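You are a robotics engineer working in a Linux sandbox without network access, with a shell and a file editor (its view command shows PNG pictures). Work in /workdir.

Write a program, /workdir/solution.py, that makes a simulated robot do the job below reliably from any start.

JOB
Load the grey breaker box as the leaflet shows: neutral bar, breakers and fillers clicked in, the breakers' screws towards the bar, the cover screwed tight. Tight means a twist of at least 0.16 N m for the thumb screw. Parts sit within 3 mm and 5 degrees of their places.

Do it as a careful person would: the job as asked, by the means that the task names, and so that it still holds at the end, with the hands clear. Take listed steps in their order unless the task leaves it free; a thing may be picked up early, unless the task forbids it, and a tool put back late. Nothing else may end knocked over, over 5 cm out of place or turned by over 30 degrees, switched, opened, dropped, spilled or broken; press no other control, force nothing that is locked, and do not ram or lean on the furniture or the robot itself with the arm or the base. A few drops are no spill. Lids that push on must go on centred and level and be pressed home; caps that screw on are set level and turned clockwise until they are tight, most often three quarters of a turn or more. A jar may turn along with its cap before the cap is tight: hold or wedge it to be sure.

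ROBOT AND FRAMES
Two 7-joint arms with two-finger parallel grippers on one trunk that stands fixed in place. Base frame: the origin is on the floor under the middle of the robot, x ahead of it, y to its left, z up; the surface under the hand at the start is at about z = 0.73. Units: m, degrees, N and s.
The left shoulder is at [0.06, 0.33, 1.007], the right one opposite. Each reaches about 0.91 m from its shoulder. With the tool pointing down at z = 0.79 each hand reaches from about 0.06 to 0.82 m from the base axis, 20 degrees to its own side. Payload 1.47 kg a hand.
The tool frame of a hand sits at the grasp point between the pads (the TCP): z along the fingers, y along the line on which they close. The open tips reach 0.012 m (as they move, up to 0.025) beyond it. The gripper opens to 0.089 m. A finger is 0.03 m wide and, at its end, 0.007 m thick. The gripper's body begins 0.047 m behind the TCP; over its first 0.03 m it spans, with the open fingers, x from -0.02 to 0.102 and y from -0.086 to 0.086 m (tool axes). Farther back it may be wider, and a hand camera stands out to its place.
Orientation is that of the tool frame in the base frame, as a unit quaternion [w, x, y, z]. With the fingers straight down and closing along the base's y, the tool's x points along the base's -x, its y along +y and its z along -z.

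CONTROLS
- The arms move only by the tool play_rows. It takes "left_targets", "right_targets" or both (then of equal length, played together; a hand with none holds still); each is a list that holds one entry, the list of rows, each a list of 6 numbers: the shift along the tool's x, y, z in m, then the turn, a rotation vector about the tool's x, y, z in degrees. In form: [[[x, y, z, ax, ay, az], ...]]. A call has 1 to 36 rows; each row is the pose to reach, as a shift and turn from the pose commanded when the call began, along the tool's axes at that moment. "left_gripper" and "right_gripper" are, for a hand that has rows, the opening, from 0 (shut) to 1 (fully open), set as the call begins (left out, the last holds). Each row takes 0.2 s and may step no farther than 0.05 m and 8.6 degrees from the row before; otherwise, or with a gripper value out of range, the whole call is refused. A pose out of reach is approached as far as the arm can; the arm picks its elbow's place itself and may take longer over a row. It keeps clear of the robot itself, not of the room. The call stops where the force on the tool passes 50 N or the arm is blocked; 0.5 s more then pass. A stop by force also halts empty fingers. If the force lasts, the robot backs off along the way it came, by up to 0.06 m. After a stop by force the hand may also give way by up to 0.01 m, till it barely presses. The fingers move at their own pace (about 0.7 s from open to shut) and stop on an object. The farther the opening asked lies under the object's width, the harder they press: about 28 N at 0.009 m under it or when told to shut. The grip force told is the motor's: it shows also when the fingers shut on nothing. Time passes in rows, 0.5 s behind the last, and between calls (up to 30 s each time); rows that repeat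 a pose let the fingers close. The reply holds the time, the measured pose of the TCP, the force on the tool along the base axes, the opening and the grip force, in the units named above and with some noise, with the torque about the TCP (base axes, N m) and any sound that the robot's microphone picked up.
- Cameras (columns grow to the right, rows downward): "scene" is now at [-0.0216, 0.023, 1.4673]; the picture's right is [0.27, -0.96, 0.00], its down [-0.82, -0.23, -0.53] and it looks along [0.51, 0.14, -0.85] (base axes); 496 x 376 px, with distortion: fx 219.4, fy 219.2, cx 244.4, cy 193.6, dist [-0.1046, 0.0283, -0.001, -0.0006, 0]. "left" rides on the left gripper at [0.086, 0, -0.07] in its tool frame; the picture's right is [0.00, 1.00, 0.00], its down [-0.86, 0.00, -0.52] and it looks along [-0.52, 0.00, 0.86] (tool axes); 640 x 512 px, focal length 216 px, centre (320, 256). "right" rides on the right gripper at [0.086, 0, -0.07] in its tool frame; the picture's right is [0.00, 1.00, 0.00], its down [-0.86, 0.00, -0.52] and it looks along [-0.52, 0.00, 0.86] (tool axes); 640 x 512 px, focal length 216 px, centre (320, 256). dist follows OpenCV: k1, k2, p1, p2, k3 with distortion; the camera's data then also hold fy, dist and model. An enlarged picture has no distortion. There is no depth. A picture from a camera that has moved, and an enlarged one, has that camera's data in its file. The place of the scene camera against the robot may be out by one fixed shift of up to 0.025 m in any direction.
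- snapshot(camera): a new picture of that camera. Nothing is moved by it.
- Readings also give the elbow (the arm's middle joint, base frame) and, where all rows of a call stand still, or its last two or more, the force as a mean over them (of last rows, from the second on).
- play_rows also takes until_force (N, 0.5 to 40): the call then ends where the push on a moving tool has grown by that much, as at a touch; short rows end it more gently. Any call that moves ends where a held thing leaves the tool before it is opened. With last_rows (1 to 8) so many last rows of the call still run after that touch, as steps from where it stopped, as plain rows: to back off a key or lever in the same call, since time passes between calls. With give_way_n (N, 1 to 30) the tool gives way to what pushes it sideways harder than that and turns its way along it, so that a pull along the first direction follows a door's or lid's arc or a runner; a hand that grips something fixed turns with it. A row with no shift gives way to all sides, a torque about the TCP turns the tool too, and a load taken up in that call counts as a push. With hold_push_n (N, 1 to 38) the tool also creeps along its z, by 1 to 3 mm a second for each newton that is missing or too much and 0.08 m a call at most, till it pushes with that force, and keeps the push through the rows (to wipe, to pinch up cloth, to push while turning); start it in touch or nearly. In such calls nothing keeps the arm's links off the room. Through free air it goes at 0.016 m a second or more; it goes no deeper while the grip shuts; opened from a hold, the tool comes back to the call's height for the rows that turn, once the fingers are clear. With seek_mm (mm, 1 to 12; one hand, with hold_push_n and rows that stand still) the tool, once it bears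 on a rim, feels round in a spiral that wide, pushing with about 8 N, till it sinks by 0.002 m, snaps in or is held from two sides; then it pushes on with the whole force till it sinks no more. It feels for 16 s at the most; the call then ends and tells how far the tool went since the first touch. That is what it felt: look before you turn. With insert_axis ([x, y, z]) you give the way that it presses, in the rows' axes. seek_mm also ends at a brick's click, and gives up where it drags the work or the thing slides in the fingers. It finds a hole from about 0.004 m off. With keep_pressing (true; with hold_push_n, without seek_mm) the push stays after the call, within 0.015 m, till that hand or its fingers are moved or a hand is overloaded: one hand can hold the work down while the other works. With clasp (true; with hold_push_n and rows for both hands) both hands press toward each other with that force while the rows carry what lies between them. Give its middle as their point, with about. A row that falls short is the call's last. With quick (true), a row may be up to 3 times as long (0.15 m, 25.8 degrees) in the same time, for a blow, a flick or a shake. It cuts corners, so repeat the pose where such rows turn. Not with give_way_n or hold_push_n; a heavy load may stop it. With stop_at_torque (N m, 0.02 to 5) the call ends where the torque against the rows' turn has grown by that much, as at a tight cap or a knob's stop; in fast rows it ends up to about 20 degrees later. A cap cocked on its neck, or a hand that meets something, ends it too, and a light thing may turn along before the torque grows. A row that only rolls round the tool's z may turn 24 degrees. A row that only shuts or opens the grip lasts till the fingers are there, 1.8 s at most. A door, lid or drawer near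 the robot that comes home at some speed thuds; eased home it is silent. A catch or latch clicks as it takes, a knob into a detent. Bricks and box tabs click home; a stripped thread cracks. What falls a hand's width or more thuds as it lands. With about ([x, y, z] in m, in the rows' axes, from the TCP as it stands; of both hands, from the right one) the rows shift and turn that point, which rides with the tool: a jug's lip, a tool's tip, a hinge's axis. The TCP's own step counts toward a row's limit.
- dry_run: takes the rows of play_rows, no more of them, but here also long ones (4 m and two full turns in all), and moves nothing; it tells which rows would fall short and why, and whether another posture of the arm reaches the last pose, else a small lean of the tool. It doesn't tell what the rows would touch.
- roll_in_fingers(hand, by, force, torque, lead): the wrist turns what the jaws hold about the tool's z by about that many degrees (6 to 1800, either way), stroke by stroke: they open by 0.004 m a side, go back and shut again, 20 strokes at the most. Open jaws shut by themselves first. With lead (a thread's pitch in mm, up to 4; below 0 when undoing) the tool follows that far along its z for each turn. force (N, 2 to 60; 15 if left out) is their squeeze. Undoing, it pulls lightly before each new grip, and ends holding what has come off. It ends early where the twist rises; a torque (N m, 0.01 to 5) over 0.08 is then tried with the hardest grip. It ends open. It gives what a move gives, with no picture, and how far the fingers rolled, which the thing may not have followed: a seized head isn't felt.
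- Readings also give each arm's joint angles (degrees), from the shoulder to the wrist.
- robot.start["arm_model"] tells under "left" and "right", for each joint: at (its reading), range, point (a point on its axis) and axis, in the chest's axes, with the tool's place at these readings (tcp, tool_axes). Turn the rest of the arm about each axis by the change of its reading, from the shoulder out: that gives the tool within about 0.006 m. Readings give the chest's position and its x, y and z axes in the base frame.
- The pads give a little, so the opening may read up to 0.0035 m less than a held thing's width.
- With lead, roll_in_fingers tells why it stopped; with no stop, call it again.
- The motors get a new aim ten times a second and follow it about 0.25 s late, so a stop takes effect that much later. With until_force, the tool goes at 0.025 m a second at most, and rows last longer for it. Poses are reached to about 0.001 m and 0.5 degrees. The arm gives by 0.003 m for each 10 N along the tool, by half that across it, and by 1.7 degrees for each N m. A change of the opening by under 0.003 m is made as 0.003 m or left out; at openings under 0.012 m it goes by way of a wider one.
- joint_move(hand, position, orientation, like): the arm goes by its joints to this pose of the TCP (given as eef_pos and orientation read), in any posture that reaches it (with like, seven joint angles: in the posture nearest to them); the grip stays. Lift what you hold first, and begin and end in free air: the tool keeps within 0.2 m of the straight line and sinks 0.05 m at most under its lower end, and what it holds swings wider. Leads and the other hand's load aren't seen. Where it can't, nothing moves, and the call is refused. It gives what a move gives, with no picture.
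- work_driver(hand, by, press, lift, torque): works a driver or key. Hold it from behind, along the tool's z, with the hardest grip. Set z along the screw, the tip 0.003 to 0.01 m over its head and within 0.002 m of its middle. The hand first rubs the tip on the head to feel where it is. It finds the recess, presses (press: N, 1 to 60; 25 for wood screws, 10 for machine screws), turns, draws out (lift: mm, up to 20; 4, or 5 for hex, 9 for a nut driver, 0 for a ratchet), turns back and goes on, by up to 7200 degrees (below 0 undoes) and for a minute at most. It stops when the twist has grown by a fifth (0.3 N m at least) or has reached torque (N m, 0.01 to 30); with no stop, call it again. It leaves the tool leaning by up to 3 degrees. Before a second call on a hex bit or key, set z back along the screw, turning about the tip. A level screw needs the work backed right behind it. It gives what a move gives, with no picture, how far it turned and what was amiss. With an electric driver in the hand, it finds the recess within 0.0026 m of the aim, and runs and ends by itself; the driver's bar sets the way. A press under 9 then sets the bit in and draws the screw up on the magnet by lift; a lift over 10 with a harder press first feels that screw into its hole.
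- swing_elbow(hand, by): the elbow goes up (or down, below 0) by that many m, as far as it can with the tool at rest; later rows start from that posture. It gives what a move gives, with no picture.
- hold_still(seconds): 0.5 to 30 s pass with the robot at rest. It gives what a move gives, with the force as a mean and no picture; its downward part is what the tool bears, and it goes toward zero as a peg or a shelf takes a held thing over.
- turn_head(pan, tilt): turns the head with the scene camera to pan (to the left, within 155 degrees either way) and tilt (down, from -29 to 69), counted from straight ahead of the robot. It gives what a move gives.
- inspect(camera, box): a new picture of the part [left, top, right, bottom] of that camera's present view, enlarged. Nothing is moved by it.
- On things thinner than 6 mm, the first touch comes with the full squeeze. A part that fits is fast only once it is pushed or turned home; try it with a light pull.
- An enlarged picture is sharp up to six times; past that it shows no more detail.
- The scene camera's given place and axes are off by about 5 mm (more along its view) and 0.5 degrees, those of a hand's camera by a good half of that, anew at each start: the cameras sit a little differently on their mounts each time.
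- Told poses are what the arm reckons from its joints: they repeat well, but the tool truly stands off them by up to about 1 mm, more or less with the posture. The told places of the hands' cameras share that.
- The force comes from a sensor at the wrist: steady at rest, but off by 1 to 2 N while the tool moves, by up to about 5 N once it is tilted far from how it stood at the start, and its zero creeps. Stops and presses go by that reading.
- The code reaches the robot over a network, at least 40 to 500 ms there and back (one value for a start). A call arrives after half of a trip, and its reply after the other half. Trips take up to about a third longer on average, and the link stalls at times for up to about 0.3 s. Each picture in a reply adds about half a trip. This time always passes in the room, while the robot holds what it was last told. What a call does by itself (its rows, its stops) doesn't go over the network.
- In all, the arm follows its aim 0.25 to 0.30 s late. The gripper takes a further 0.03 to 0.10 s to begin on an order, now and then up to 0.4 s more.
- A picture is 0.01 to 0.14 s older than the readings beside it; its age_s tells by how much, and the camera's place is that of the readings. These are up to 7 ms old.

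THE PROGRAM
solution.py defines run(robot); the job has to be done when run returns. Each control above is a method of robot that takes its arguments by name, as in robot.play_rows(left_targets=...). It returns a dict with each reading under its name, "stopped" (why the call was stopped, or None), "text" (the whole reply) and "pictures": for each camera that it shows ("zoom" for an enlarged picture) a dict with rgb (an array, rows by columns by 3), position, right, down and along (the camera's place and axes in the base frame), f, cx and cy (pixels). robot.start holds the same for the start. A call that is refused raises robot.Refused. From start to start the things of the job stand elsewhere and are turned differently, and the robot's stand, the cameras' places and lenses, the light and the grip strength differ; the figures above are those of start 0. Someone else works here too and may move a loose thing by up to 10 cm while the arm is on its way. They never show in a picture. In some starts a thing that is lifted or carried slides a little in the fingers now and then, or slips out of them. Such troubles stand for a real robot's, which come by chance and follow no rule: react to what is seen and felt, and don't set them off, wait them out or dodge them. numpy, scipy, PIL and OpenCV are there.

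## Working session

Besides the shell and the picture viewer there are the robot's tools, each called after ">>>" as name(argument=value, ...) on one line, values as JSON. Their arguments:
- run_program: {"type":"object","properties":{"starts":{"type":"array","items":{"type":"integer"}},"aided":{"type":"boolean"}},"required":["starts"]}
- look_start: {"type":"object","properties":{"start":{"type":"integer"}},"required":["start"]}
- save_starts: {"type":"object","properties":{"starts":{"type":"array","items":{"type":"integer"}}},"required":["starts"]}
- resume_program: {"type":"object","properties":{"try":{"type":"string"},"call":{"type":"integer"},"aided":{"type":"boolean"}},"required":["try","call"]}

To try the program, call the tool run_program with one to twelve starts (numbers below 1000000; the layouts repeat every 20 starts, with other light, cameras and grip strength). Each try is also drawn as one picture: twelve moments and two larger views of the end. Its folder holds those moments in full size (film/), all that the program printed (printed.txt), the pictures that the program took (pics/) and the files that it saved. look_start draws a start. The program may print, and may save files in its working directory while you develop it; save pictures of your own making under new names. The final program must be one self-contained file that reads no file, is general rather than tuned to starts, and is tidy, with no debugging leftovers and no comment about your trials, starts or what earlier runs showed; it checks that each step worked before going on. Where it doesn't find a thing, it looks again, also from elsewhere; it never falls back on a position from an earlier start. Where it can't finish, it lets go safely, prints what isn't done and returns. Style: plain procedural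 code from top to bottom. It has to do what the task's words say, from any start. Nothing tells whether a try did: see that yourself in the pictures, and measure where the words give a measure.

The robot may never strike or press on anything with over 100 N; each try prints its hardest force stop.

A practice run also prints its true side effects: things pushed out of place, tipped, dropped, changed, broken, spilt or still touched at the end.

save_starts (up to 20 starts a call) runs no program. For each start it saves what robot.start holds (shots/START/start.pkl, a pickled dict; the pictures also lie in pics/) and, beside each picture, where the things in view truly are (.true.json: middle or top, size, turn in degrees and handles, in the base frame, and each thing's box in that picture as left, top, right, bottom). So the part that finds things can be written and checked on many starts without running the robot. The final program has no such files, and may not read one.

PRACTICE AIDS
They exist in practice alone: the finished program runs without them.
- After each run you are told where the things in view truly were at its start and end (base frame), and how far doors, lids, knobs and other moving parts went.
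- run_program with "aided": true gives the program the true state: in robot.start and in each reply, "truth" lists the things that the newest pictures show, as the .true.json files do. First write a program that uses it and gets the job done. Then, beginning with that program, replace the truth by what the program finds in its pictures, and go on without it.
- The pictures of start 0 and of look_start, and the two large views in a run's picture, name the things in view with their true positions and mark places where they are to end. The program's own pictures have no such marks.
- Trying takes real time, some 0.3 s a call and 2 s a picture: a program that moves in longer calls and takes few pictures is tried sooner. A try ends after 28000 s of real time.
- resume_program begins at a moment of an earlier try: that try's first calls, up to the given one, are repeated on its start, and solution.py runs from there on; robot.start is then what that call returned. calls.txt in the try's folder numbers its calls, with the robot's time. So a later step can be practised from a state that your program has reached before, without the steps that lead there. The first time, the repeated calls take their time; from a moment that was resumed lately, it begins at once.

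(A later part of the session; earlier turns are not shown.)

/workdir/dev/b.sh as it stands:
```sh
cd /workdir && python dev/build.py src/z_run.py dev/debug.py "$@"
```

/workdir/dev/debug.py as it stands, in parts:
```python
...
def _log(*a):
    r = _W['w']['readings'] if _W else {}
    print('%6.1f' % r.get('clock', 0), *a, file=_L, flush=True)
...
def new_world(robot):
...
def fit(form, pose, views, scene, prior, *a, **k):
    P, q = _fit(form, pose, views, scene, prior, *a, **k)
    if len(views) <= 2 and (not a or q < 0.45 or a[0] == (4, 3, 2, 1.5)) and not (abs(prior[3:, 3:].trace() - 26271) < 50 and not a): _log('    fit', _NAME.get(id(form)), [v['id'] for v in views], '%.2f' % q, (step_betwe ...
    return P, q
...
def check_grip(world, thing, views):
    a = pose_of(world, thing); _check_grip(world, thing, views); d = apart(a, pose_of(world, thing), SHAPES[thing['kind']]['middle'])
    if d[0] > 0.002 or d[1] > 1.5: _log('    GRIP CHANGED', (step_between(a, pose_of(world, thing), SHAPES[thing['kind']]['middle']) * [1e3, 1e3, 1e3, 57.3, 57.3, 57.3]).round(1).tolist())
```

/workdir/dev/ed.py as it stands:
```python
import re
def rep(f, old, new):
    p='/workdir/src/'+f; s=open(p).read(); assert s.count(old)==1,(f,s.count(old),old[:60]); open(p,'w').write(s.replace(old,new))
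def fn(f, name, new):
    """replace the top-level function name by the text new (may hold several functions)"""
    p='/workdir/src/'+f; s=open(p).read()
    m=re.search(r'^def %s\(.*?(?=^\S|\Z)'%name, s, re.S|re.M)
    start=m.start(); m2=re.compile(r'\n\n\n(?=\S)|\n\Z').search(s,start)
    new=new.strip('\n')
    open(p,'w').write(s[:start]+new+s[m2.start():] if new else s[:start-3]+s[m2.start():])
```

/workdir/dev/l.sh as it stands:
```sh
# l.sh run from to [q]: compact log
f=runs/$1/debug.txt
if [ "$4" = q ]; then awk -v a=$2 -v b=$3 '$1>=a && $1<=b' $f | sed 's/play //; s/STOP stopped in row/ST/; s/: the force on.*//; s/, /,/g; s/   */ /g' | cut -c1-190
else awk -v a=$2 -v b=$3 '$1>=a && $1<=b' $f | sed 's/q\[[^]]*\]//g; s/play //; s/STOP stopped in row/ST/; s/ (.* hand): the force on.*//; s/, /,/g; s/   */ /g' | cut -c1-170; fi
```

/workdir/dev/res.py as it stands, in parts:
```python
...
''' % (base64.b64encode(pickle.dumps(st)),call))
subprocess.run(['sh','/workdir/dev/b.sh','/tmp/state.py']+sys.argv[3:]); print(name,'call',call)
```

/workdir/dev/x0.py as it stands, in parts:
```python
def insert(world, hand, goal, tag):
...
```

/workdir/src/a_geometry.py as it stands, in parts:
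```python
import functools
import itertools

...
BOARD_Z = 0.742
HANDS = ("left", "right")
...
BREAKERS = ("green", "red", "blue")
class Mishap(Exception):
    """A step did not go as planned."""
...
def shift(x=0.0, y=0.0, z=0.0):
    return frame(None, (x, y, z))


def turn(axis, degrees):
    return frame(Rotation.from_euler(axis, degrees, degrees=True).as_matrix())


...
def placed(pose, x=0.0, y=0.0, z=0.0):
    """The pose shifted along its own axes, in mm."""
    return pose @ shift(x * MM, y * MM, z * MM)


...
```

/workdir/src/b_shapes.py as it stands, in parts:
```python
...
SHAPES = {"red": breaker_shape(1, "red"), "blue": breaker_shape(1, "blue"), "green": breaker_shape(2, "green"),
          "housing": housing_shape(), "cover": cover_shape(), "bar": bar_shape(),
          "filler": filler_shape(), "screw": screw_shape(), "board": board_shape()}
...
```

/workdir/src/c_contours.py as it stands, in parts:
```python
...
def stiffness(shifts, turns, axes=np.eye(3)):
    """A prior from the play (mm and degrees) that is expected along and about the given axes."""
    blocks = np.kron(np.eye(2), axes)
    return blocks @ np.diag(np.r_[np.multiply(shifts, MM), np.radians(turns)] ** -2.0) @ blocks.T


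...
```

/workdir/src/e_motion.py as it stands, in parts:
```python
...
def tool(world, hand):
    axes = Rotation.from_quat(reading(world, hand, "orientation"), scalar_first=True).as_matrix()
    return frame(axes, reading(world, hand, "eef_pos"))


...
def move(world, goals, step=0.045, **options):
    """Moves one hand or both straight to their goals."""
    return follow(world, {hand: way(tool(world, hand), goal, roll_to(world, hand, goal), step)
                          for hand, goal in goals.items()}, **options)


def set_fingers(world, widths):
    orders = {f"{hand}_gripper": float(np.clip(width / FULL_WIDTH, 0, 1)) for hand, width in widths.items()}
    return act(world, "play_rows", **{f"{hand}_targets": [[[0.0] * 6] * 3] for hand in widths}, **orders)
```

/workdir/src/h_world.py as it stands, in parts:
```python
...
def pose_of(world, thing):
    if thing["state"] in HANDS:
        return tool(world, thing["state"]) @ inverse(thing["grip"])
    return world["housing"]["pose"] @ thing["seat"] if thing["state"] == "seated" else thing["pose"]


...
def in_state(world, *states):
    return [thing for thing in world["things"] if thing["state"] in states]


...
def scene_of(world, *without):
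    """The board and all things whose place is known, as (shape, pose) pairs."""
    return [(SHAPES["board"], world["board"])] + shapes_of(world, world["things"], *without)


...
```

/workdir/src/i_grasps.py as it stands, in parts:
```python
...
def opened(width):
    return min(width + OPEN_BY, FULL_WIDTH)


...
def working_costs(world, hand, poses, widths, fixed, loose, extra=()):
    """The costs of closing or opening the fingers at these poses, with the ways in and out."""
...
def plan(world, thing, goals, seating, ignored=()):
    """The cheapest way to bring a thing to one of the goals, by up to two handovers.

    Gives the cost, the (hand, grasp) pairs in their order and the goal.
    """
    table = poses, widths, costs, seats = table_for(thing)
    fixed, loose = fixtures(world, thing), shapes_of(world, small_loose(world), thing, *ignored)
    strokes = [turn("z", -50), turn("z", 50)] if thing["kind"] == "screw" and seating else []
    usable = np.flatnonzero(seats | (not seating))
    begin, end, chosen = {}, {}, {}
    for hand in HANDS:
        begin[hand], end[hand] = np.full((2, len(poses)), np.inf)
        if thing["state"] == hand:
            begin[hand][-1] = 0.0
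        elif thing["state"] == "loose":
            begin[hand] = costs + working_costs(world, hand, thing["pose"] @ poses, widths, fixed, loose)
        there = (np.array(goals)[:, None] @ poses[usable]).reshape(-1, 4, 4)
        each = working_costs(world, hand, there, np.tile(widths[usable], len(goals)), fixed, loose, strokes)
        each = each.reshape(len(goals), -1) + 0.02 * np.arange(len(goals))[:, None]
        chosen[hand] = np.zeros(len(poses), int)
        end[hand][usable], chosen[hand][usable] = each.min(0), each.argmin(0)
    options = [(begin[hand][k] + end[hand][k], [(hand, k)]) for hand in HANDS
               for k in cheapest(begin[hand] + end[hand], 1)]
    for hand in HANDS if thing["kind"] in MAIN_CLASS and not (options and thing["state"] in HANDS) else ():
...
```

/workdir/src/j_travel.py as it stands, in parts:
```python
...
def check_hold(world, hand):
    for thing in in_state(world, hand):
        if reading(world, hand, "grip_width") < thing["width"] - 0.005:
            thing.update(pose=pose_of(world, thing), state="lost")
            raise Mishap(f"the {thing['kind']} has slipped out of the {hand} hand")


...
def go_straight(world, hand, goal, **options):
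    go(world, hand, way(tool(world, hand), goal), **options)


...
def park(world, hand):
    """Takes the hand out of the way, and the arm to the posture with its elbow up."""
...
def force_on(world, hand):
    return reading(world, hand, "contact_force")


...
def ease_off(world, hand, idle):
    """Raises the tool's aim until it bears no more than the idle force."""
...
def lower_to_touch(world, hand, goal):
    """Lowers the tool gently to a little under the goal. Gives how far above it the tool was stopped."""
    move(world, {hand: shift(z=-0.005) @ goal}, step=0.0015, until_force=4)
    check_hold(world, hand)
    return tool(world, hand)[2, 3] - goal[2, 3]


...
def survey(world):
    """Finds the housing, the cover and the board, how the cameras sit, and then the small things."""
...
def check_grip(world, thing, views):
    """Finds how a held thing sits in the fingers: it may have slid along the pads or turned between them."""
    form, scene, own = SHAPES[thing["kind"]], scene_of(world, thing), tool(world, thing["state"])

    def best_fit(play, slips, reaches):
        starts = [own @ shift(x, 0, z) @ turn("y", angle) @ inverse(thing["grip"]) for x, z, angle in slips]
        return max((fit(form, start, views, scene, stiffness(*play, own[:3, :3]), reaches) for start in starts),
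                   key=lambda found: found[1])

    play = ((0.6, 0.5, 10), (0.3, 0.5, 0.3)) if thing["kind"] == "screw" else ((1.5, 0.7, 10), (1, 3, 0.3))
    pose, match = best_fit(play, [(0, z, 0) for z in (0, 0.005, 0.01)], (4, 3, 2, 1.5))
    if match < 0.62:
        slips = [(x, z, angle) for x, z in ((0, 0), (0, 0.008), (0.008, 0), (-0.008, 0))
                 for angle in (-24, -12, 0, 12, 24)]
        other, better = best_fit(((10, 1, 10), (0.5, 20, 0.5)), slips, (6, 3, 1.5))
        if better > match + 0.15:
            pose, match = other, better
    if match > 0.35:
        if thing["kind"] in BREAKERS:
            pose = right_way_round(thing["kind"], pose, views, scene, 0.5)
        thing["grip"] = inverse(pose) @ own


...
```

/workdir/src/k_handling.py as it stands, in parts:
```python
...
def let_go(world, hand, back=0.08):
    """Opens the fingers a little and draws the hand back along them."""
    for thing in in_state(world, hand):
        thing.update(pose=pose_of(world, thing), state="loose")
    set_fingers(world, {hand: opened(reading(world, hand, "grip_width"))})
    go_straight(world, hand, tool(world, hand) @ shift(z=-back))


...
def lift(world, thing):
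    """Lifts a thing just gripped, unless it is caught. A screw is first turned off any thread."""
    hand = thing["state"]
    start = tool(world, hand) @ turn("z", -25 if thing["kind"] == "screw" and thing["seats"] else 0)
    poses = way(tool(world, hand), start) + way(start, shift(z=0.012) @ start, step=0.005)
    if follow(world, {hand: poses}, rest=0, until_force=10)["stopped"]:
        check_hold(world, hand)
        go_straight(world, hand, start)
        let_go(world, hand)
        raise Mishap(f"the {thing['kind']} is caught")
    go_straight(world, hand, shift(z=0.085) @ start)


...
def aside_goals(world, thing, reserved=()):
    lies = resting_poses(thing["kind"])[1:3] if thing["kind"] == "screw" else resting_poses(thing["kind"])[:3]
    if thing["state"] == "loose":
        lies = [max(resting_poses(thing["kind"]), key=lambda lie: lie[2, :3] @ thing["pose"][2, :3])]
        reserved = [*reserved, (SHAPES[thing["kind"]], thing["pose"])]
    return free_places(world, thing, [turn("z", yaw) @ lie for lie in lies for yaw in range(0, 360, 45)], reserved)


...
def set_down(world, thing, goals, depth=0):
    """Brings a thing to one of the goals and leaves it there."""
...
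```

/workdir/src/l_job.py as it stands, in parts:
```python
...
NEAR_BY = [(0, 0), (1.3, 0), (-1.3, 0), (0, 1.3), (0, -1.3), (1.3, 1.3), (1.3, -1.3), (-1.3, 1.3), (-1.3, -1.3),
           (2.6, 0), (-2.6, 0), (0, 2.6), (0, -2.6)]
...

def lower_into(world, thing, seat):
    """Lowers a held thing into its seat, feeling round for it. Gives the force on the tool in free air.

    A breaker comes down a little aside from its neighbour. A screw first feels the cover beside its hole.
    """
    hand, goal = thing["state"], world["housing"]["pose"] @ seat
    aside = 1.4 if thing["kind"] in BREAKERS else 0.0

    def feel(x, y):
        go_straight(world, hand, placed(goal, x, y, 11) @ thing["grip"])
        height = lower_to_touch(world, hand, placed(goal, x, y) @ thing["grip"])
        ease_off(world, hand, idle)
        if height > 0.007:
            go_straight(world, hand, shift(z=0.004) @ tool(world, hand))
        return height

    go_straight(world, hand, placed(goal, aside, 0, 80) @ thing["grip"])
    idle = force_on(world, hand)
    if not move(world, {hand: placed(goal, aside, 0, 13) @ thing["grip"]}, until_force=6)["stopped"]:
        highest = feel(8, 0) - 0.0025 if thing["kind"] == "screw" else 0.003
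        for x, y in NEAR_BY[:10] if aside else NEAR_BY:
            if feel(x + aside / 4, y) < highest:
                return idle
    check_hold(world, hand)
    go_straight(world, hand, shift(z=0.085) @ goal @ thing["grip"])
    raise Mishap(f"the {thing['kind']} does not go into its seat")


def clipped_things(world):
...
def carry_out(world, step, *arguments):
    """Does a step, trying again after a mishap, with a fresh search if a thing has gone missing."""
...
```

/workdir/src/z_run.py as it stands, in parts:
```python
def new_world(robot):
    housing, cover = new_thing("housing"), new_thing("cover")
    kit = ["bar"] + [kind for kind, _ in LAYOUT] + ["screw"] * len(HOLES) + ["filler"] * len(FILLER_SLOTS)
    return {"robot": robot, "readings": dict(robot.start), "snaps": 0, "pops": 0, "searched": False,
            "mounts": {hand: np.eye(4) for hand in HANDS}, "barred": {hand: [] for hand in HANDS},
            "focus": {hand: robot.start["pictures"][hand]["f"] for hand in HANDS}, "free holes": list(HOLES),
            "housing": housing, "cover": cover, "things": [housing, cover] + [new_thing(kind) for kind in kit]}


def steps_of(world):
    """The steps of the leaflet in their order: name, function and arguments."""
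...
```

```bash
cd /workdir && sh dev/l.sh 019_start44 690 1010 | grep -v "plan\|fit" | awk 'NR<=22 || /SCREW_IN/{f=1} NR>22 && !/SCREW_IN/ && g==0 {f=0} /SCREW_IN/{g=1} f' | head -90 | cut -c1-120
```

```text
 690.8 #416 l [464.1,-233.8,872.8] F[0.3,0.1,-0.2] w22.7 
 695.6 #418 l [568.2,138.6,927.5] F[0.0,0.0,-0.3] w22.7 
 695.6 LOWER_INTO screw [568.4,138.6,887.4] [0.1,-0.1,-31.4]
 698.0 #421 l [568.4,138.6,922.7] F[0.1,0.1,-0.1] w22.7 
 701.6 #422 l [568.6,138.5,855.7] F[0.3,-0.1,0.1] w22.7 
 703.0 #423 l [575.4,134.2,853.5] F[0.1,-0.1,0.0] w22.7 
 705.3 #424 l [575.5,134.2,845.9] F[0.3,0.1,0.8] w22.7 ST 8
 706.7 #425 l [568.3,138.1,853.3] F[0.2,-0.2,-0.1] w22.7 
 709.0 #426 l [568.5,139.5,842.9] F[1.2,1.0,-1.5] w22.4 ST 9
 710.2 #427 l [568.5,139.7,842.9] F[0.2,3.5,-1.2] w22.4 
 771.2 #428 roll l [568.9,138.9,840.8] F[0.5,0.0,-0.1] w33.9 1050.0 
 774.2 #429 l [568.6,139.1,840.9] F[0.2,-0.1,0.2] w33.9 
 777.0 #430 l [568.2,139.7,840.7] F[0.3,0.1,0.2] w33.9 
 843.4 #431 roll l [568.6,138.9,839.0] F[0.4,0.0,0.3] w33.9 923.0 STOP the twist at the wrist rose to the torque asked f
 845.0 #432 l [568.1,139.3,839.0] F[0.4,-0.1,0.3] w33.9 
 856.0 #433 roll l [568.3,139.8,839.2] F[0.3,0.0,0.1] w34.6 1.0 STOP the twist at the wrist rose to the torque asked for
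 857.4 #434 l [568.3,139.8,839.2] F[0.4,-0.1,0.3] w46.4 
 859.0 #435 l [568.1,139.1,918.9] F[0.2,0.0,0.3] w46.4 
 859.0 SCREW_IN (-146.5,-71.5)
 859.0 HOLD_OVER screw [516.3,-234.9,749.0] [0.0,-0.0,62.1]
 859.0 TAKE right screw [516.3,-234.9,749.0] [0.0,-0.0,62.1] 7
 864.0 #437 l [330.3,499.4,1000.5] F[0.5,0.0,0.0] w46.4 
 865.6 #438 r [330.0,-500.0,1000.4] F[0.4,-0.2,-0.1] w34.9 
 869.5 #440 r [516.8,-234.5,893.5] F[0.4,-0.4,0.1] w34.9 
 870.6 #443 r [516.6,-235.9,893.7] F[0.5,-0.2,0.1] w34.9 
 876.0 #444 r [516.8,-236.5,788.5] F[0.4,-0.1,0.3] w34.9 
 877.6 #445 r [516.9,-236.5,788.6] F[0.2,-0.4,0.4] w22.7 
 879.6 #446 r [517.4,-235.9,800.6] F[0.5,-0.4,-0.1] w22.7 
 881.2 #447 r [516.4,-236.6,872.9] F[0.4,-0.2,-0.2] w22.7 
 885.1 #449 r [425.4,142.3,925.2] F[0.3,-0.3,0.0] w22.7 
 885.1 LOWER_INTO screw [425.5,142.1,885.4] [-0.1,0.1,-1.5]
 887.5 #452 r [425.5,143.4,922.0] F[0.5,0.0,-0.1] w22.7 
 891.2 #453 r [425.4,142.9,855.8] F[0.6,-0.1,-0.1] w22.7 
 892.6 #454 r [434.1,143.0,853.5] F[0.4,0.0,0.0] w22.7 
 894.8 #455 r [433.9,143.4,846.6] F[0.3,-0.5,0.6] w22.7 ST 8
 896.2 #456 r [425.4,142.1,853.4] F[0.6,-0.1,-0.3] w22.7 
 898.5 #457 r [423.9,143.1,844.1] F[-1.6,-1.4,1.0] w22.4 ST 9
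 899.9 #458 r [423.9,143.1,844.2] F[-1.4,5.3,-13.1] w22.4 
 901.1 #459 r [423.9,143.2,844.2] F[-0.4,0.2,-0.3] w22.4 ST 3
 902.5 #460 r [422.6,142.5,844.3] F[0.8,4.8,-13.5] w22.4 
 903.8 #461 r [422.6,142.6,844.3] F[-0.3,-0.3,-0.9] w22.4 ST 4
 905.2 #462 r [422.6,142.6,844.3] F[-1.2,1.7,-14.0] w22.4 
 906.3 #463 r [422.7,142.6,844.3] F[-0.7,-0.6,-1.4] w22.4 ST 2
 907.7 #464 r [421.9,142.1,844.3] F[-1.2,5.0,-14.0] w22.4 
 909.1 #465 r [421.9,142.1,844.3] F[-0.5,-0.2,-0.8] w22.4 ST 4
 910.6 #466 r [422.1,142.2,844.4] F[-4.0,0.6,-11.8] w22.4 
 911.8 #467 r [423.2,142.6,844.2] F[-0.3,-0.3,-0.7] w22.4 ST 3
 913.2 #468 r [423.1,142.4,844.3] F[-1.5,5.1,-13.5] w22.4 
 914.7 #469 r [423.0,142.3,844.2] F[-0.3,0.1,-0.5] w22.4 ST 5
 916.1 #470 r [423.7,142.6,845.3] F[0.7,-0.6,-17.9] w22.4 
 917.7 #471 r [423.9,142.9,844.4] F[-0.5,-4.2,-6.3] w22.4 ST 5
 919.1 #472 r [422.3,141.6,845.8] F[-0.5,2.1,-17.0] w22.4 
 920.7 #473 r [422.6,142.4,844.2] F[-2.3,-2.6,-6.0] w22.4 ST 5
 922.1 #474 r [426.0,143.1,846.7] F[-1.2,2.9,-16.6] w22.4 
 924.1 #475 r [426.6,144.2,844.3] F[-2.0,-2.5,-6.2] w22.4 ST 7
 925.5 #476 r [422.2,141.6,845.5] F[0.2,0.0,-17.7] w22.4 
 926.9 #477 r [422.5,142.2,844.5] F[-0.9,-3.5,-6.3] w22.4 ST 4
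 928.3 #478 r [424.7,143.2,845.2] F[1.3,-2.5,-17.5] w22.4 
 929.6 #479 r [424.9,143.6,844.3] F[-0.4,-4.1,-6.4] w22.4 ST 4
 931.1 #480 r [422.4,141.4,846.4] F[-0.9,2.3,-16.6] w22.4 
 933.0 #481 r [423.2,142.5,844.4] F[-1.4,-4.1,-5.6] w22.4 ST 7
 934.6 #482 r [425.1,140.3,917.5] F[1.8,-3.4,-19.7] w23.0 
 934.6 !!!! the screw does not go into its seat
 934.6 SCREW_IN (-146.5,-71.5)
 934.6 HOLD_OVER screw [425.0,139.9,877.7] [-0.4,0.4,-1.8]
 936.6 #484 r [426.7,141.0,932.1] F[2.5,-5.0,-21.6] w23.0 
 936.6 GRIP CHANGED [0.1,0.2,-5.4,-0.0,0.0,-0.0]
 936.6 !!!! the housing is not where it was
 936.6 SEARCH
 940.2 #488 r [365.7,-251.6,977.0] F[0.8,-0.4,0.1] w0.0 ST 10 (right hand): the held thing left the tool; the commanded 
 940.2 !!!! the screw has slipped out of the right hand
 940.2 SEARCH
 942.7 #490 r [330.1,-499.9,1000.0] F[0.5,-0.1,0.1] w0.0 
 946.3 #491 l [336.2,439.1,950.3] F[0.2,-0.2,0.0] w46.4 r [324.5,-0.0,949.4] F[0.8,-0.2,0.5] w0.0 
 948.7 #494 l [329.8,259.2,949.1] F[0.2,-0.1,0.1] w46.4 r [317.7,-181.2,949.2] F[1.1,0.1,0.4] w0.0 
 951.2 #497 l [324.9,78.8,949.8] F[0.6,-0.4,-0.1] w46.4 r [313.0,-360.8,949.7] F[0.8,0.0,0.5] w0.0 
 955.3 #500 l [397.1,157.9,949.9] F[0.5,-0.1,-0.3] w46.4 r [382.8,-342.9,950.1] F[0.1,0.0,0.4] w0.0 
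 957.7 #503 l [403.0,337.0,950.1] F[0.6,-0.2,0.0] w46.4 r [387.5,-162.3,949.7] F[0.1,-0.1,0.3] w0.0 
 960.2 #506 l [408.6,516.5,950.1] F[0.2,-0.3,0.5] w46.4 r [392.3,16.9,950.2] F[0.2,0.2,0.1] w0.0 
 976.3 #509 l [471.6,316.7,972.0] F[0.3,-0.2,0.1] w46.4 r [463.6,-183.2,972.4] F[0.2,-0.2,0.5] w0.0 
 979.7 #510 l [520.7,160.5,990.0] F[0.3,-0.3,-0.2] w46.4 r [520.3,-340.0,990.3] F[0.4,-0.2,0.3] w0.0 
 981.9 #513 l [518.8,339.5,989.6] F[0.7,-0.3,0.0] w46.4 r [520.8,-169.5,989.3] F[0.5,-0.2,0.2] w0.0 
 984.4 #516 l [521.0,540.6,990.8] F[0.3,-0.4,0.0] w46.4 r [519.5,-0.1,990.2] F[0.6,-0.2,0.3] w0.0 
 984.4 SEARCH
```

```bash
cd /workdir && python - <<'E'
import sys; sys.path.insert(0,'/workdir/dev')
from ed import *
fn('k_handling.py','lift','''
def comes_free(world, hand):
    """Raises the tool a little, gently. If what it holds is caught, it goes back."""
    start = tool(world, hand)
    stopped = move(world, {hand: shift(z=0.008) @ start}, step=0.0015, rest=1, until_force=7)["stopped"]
    check_hold(world, hand)
    if stopped:
        move(world, {hand: start})
    return not stopped


def lift(world, thing):
    """Lifts a thing just gripped, unless it is caught. A screw is first turned off any thread."""
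    hand = thing["state"]
    if thing["kind"] == "screw" and thing["seats"]:
        go_straight(world, hand, tool(world, hand) @ turn("z", -45))
    if not comes_free(world, hand):
        let_go(world, hand)
        raise Mishap(f"the {thing['kind']} is caught")
    go_straight(world, hand, shift(z=0.077) @ tool(world, hand))
''')
fn('l_job.py','lower_into','''
def lower_into(world, thing, seat):
    """Lowers a held thing into its seat, feeling round for it. Gives the force on the tool in free air.

    A breaker comes down a little aside from its neighbour. A screw first feels the cover beside its hole.
    """
    hand, goal, screw = thing["state"], world["housing"]["pose"] @ seat, thing["kind"] == "screw"
    aside = 1.4 if thing["kind"] in BREAKERS else 0.0

    def feel(x, y):
        go_straight(world, hand, placed(goal, x, y, 12) @ thing["grip"])
        height = lower_to_touch(world, hand, placed(goal, x, y) @ thing["grip"])
        ease_off(world, hand, idle)
        return height

    go_straight(world, hand, placed(goal, aside, 0, 80) @ thing["grip"])
    idle = force_on(world, hand)
    if not move(world, {hand: placed(goal, aside, 0, 13) @ thing["grip"]}, until_force=6)["stopped"]:
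        highest = min(feel(8, 0) - 0.0016, 0.005) if screw else 0.003
        if screw and not comes_free(world, hand):
            return idle
        for x, y in NEAR_BY[:10] if aside else NEAR_BY:
            if feel(x + aside / 4, y) < highest or screw and not comes_free(world, hand):
                return idle
    check_hold(world, hand)
    go_straight(world, hand, shift(z=0.085) @ goal @ thing["grip"])
    raise Mishap(f"the {thing['kind']} does not go into its seat")
''')
rep('l_job.py','''    let_go(world, hand)
    if tight < 2:''','''    set_fingers(world, {hand: opened(thing["width"])})
    go_straight(world, hand, shift(z=0.085) @ tool(world, hand))
    if tight < 2:''')
rep('i_grasps.py','''    strokes = [turn("z", -50), turn("z", 50)] if thing["kind"] == "screw" and seating else []
''','''    strokes = [turn("z", -50), turn("z", 50)] if thing["kind"] == "screw" and seating else []
    upright = thing["kind"] == "screw" and thing["state"] == "loose" and thing["pose"][2, 2] > 0.9
''')
rep('i_grasps.py','''            begin[hand] = costs + working_costs(world, hand, thing["pose"] @ poses, widths, fixed, loose)''','''            begin[hand] = costs + working_costs(world, hand, thing["pose"] @ poses, widths, fixed, loose,
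                                                [turn("z", -45)] * int(upright))''')
E
python dev/res.py 017_start44 10
```

```text
2015 lines
screw_in call 403
```

>>> resume_program(try="017_start44", call=403)

```text
start 44: the program ran to its end; ended at 1564 s after 217 calls; force stops 0; side effects: none; picture: runs/020_start44/film.png
truly, at the start (base frame, m): breaker housing middle [0.492, -0.005, 0.773], turned -92.0 degrees; breaker cover middle [0.503, 0.355, 0.77], turned -92.0 degrees; neutral bar middle [0.281, 0.478, 0.747], turned -127.0 degrees; double breaker middle [0.31, 0.278, 0.767], turned -91.0 degrees; twenty amp breaker middle [0.318, 0.035, 0.778], turned -92.0 degrees; fifteen amp breaker middle [0.321, 0.155, 0.778], turned -92.0 degrees; twenty amp breaker middle [0.346, -0.32, 0.754], turned -150.0 degrees; twenty amp breaker middle [0.323, 0.215, 0.778], turned -92.0 degrees; fifteen amp breaker middle [0.316, -0.025, 0.778], turned -92.0 degrees; fifteen amp breaker middle [0.35, 0.098, 0.754], turned 77.0 degrees; filler plate middle [0.291, -0.173, 0.755], turned 113.0 degrees; filler plate middle [0.31, -0.225, 0.755], turned -92.0 degrees; thumb screw middle [0.464, -0.233, 0.761], turned -92.0 degrees; thumb screw middle [0.515, -0.235, 0.761], turned -92.0 degrees; thumb screw middle [0.462, -0.285, 0.761], turned -92.0 degrees; thumb screw middle [0.514, -0.287, 0.761], turned -92.0 degrees
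truly, at the end (base frame, m): breaker housing middle [0.492, -0.006, 0.773], turned -92.0 degrees; breaker cover middle [0.492, -0.006, 0.812], turned -92.0 degrees; double breaker middle [0.51, 0.095, 0.791], turned -92.0 degrees; twenty amp breaker middle [0.509, 0.058, 0.79], turned -92.0 degrees; fifteen amp breaker middle [0.508, 0.032, 0.791], turned -92.0 degrees; twenty amp breaker middle [0.506, -0.044, 0.791], turned -91.0 degrees; twenty amp breaker middle [0.507, 0.007, 0.791], turned -91.0 degrees; fifteen amp breaker middle [0.505, -0.07, 0.791], turned -92.0 degrees; fifteen amp breaker middle [0.504, -0.095, 0.791], turned -92.0 degrees; filler plate middle [0.507, -0.019, 0.814], turned 88.0 degrees; filler plate middle [0.504, -0.12, 0.814], turned -91.0 degrees; thumb screw middle [0.568, 0.139, 0.81], turned 35.0 degrees; thumb screw middle [0.424, 0.143, 0.81], turned 19.0 degrees; thumb screw middle [0.416, -0.151, 0.81], turned 14.0 degrees; thumb screw middle [0.559, -0.155, 0.81], turned 11.0 degrees
calls 620 views 24 clock 1563.9 real 1429 seated 15
```

View /workdir/runs/020_start44/film.png

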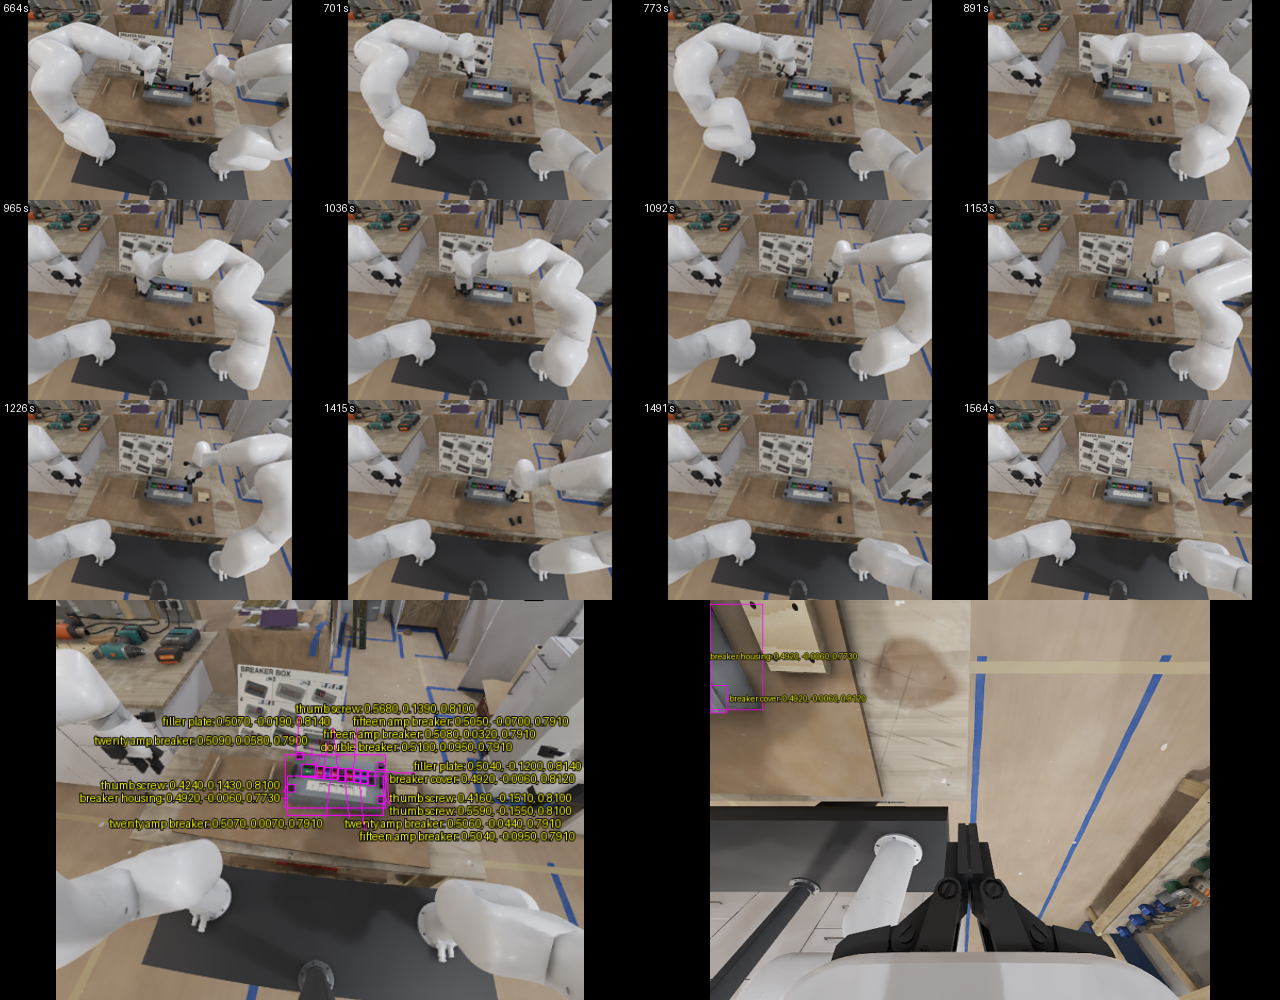

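```bash
cd /workdir; awk '/CLICK_IN filler/{f=1} f' runs/020_start44/debug.txt | sed 's/q\[[^]]*\]//g; s/play //; s/STOP stopped in row/ST/; s/ (.* hand): the force on.*//; s/, /,/g; s/   */ /g' | cut -c1-110 | head -62 | tail -48; grep roll runs/020_start44/debug.txt | sed 's/q\[[^]]*\]//g' | awk '{print $1,$7,$12,$13}' | tr '\n' ';'
```

```text
1452.4 #543 l [292.6,-175.2,872.1] F[0.4,0.3,0.4] w28.2 
1452.4 plan filler left 2.2 [('l',50)] 
1455.2 #545 l [506.0,-18.6,928.3] F[0.3,0.2,0.4] w28.2 
1455.2 fit filler [19] 0.89 [0.5,1.1,-1.4,2.5,-0.2,0.0] quick
1455.2 fit filler [19] 0.89 [0.4,1.1,3.5,2.5,-0.2,0.0] quick
1455.2 fit filler [19] 0.89 [0.4,1.2,8.5,2.5,-0.2,0.0] quick
1455.2 GRIP CHANGED [0.5,1.1,-1.5,2.5,-0.2,0.0]
1455.2 fit housing [18,19] 0.71 [0.3,-1.2,-0.9,-0.1,-0.4,-0.1] 
1455.2 plan filler left 1.9 [('l',50)] 
1455.2 LOWER_INTO filler [506.9,-17.0,882.5] [0.7,2.4,-91.4]
1458.0 #548 l [506.8,-20.0,925.3] F[0.5,0.3,0.3] w28.2 
1461.7 #549 l [505.5,-19.3,858.0] F[0.1,0.0,0.2] w28.2 
1463.1 #550 l [506.7,-19.1,857.2] F[0.2,0.0,0.6] w28.2 
1465.8 #551 l [506.9,-20.0,846.2] F[0.8,0.2,1.2] w28.2 ST 11
1467.0 #552 l [507.1,-20.1,846.0] F[-0.1,0.8,4.1] w28.2 
1468.2 #553 l [507.2,-20.2,845.8] F[-0.7,2.5,9.1] w28.2 
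1469.4 #554 l [507.4,-20.1,845.6] F[-1.3,2.5,12.0] w28.2 
1470.6 #555 l [507.2,-20.0,845.5] F[-1.1,2.4,16.2] w28.2 
1471.8 #556 l [507.2,-20.0,845.3] F[-1.7,2.2,19.2] w28.2 
1473.0 #557 l [507.2,-20.2,845.2] F[-2.8,2.8,22.2] w28.2 
1474.3 #558 l [507.2,-20.2,845.1] F[-2.7,3.0,26.3] w28.2 
1475.5 #559 l [506.7,-20.1,844.0] F[-1.1,2.0,27.2] w28.2 heard: snap 
1476.7 #560 l [506.7,-19.9,844.0] F[8.7,-8.7,4.1] w28.2 
1477.9 #561 l [506.8,-20.1,844.0] F[3.6,-3.6,4.0] w28.2 
1479.1 #562 l [506.8,-20.2,844.0] F[0.4,0.2,4.9] w28.2 
1480.3 #563 l [506.8,-20.3,844.0] F[2.1,-1.7,1.5] w28.2 
1481.7 #564 l [505.7,-19.0,843.3] F[0.4,0.0,0.6] w40.0 
1483.3 #565 l [504.9,-15.4,923.3] F[0.2,0.1,0.7] w40.0 
1483.3 CLICK_IN filler
1483.3 plan filler loose 2.2 [('r',3)] 
1483.3 HOLD_OVER filler [311.2,-224.3,741.9] [-0.0,0.0,88.3]
1483.3 plan filler loose 2.2 [('r',3)] 
1483.3 TAKE right filler [311.2,-224.3,741.9] [-0.0,0.0,88.3] 3
1487.9 #567 l [329.6,499.8,1001.0] F[0.1,0.0,0.5] w40.0 
1489.2 #568 join l [329.7,500.5,999.8] F[0.4,0.2,0.3] w40.0 
1490.6 #569 r [329.3,-499.0,1000.8] F[0.6,0.4,0.3] w40.0 
1494.3 #571 r [310.8,-224.1,890.6] F[0.6,0.2,0.0] w40.3 
1494.3 fit filler [21] 0.84 [0.0,0.3,-0.0,-0.0,0.0,-0.1] 
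1495.5 #574 r [310.8,-224.4,891.2] F[0.7,0.2,0.4] w40.0 
1500.8 #575 r [311.6,-224.6,786.2] F[0.6,0.4,0.1] w40.3 
1502.5 #576 r [311.6,-224.6,786.2] F[0.5,0.3,0.4] w28.2 
1504.5 #577 r [312.3,-223.9,794.0] F[0.6,0.2,-0.2] w28.2 
1506.1 #578 r [311.9,-224.3,871.8] F[0.4,0.5,-0.2] w28.2 
1506.1 plan filler right 2.2 [('r',50)] 
1508.6 #580 r [504.5,-121.4,928.1] F[0.6,0.6,0.0] w28.2 
1508.6 fit filler [23] 0.93 [0.3,-0.7,-1.5,-1.2,-0.1,-0.0] quick
1508.6 fit filler [23] 0.93 [0.3,-0.7,3.4,-1.2,-0.1,-0.0] quick
1508.6 fit filler [23] 0.40 [-0.3,-0.5,-3.6,-1.8,0.0,-0.0] quick
773.1 840.6] 1050.0 ;846.1 839.1] 923.0 STOP;858.4 839.4] 1.0 STOP;965.4 843.1] 1030.0 ;1036.5 841.6] 958.0 STOP;1049.5 841.7] 1.0 STOP;1153.2 840.3] 1070.0 ;1226.3 837.6] 917.0 STOP;1239.7 838.2] 1.0 STOP;1343.6 840.5] 1020.0 ;1415.4 837.5] 970.0 STOP;1428.0 838.0] 1.0 STOP;
```

```bash
cd /workdir && python - <<'E'
import sys; sys.path.insert(0,'/workdir/dev')
from ed import *
rep('j_travel.py','((1.5, 0.7, 10), (1, 3, 0.3))','((1.5, 0.7, 10), (0.3, 3, 0.3))')
fn('z_run.py','run','''
def clear_hands(world):
    """Sets down whatever is still held, if need be where it is, and takes the hands away."""
    for hand in HANDS:
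        with contextlib.suppress(Mishap, world["robot"].Refused):
            for thing in in_state(world, hand):
                set_down(world, thing, aside_goals(world, thing))
        with contextlib.suppress(Mishap, world["robot"].Refused):
            if in_state(world, hand):
                move(world, {hand: shift(z=BOARD_Z - tool(world, hand)[2, 3]) @ tool(world, hand)}, until_force=4)
                let_go(world, hand)
            if world["board"] is not None:
                park(world, hand)


def run(robot):
    world = new_world(robot)
    steps = [("the whole box",)]
    try:
        survey(world)
        steps = steps_of(world)
        while steps:
            carry_out(world, *steps[0][1:])
            steps.pop(0)
    except (Mishap, robot.Refused) as mishap:
        print(f"Stopped: {mishap}. Not done: {', '.join(step[0] for step in steps)}.")
    clear_hands(world)
''')
rep('a_geometry.py','import functools\n','import contextlib\nimport functools\n')
rep('z_run.py','''"searched": False,
''','''"searched": False, "board": None,
''')
s=open('/workdir/dev/debug.py').read()
s=s.replace("(not a or q < 0.45 or a[0] == (4, 3, 2, 1.5))","(not a or q < 0.45 and a[0] == (3, 1.5))")
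s=s.replace("    if d[0] > 0.002 or d[1] > 1.5: _log(","    _log('    grip', [v['id'] for v in views], '%.2f' % fit(SHAPES[thing['kind']], pose_of(world, thing), views, scene_of(world, thing), stiffness([.1]*3, [.1]*3), (1.5, 1.5))[1])\n    if d[0] > 0.0025 or d[1] > 2.5: _log(")
open('/workdir/dev/debug.py','w').write(s)
E
sh dev/b.sh
```

```text
2013 lines
```

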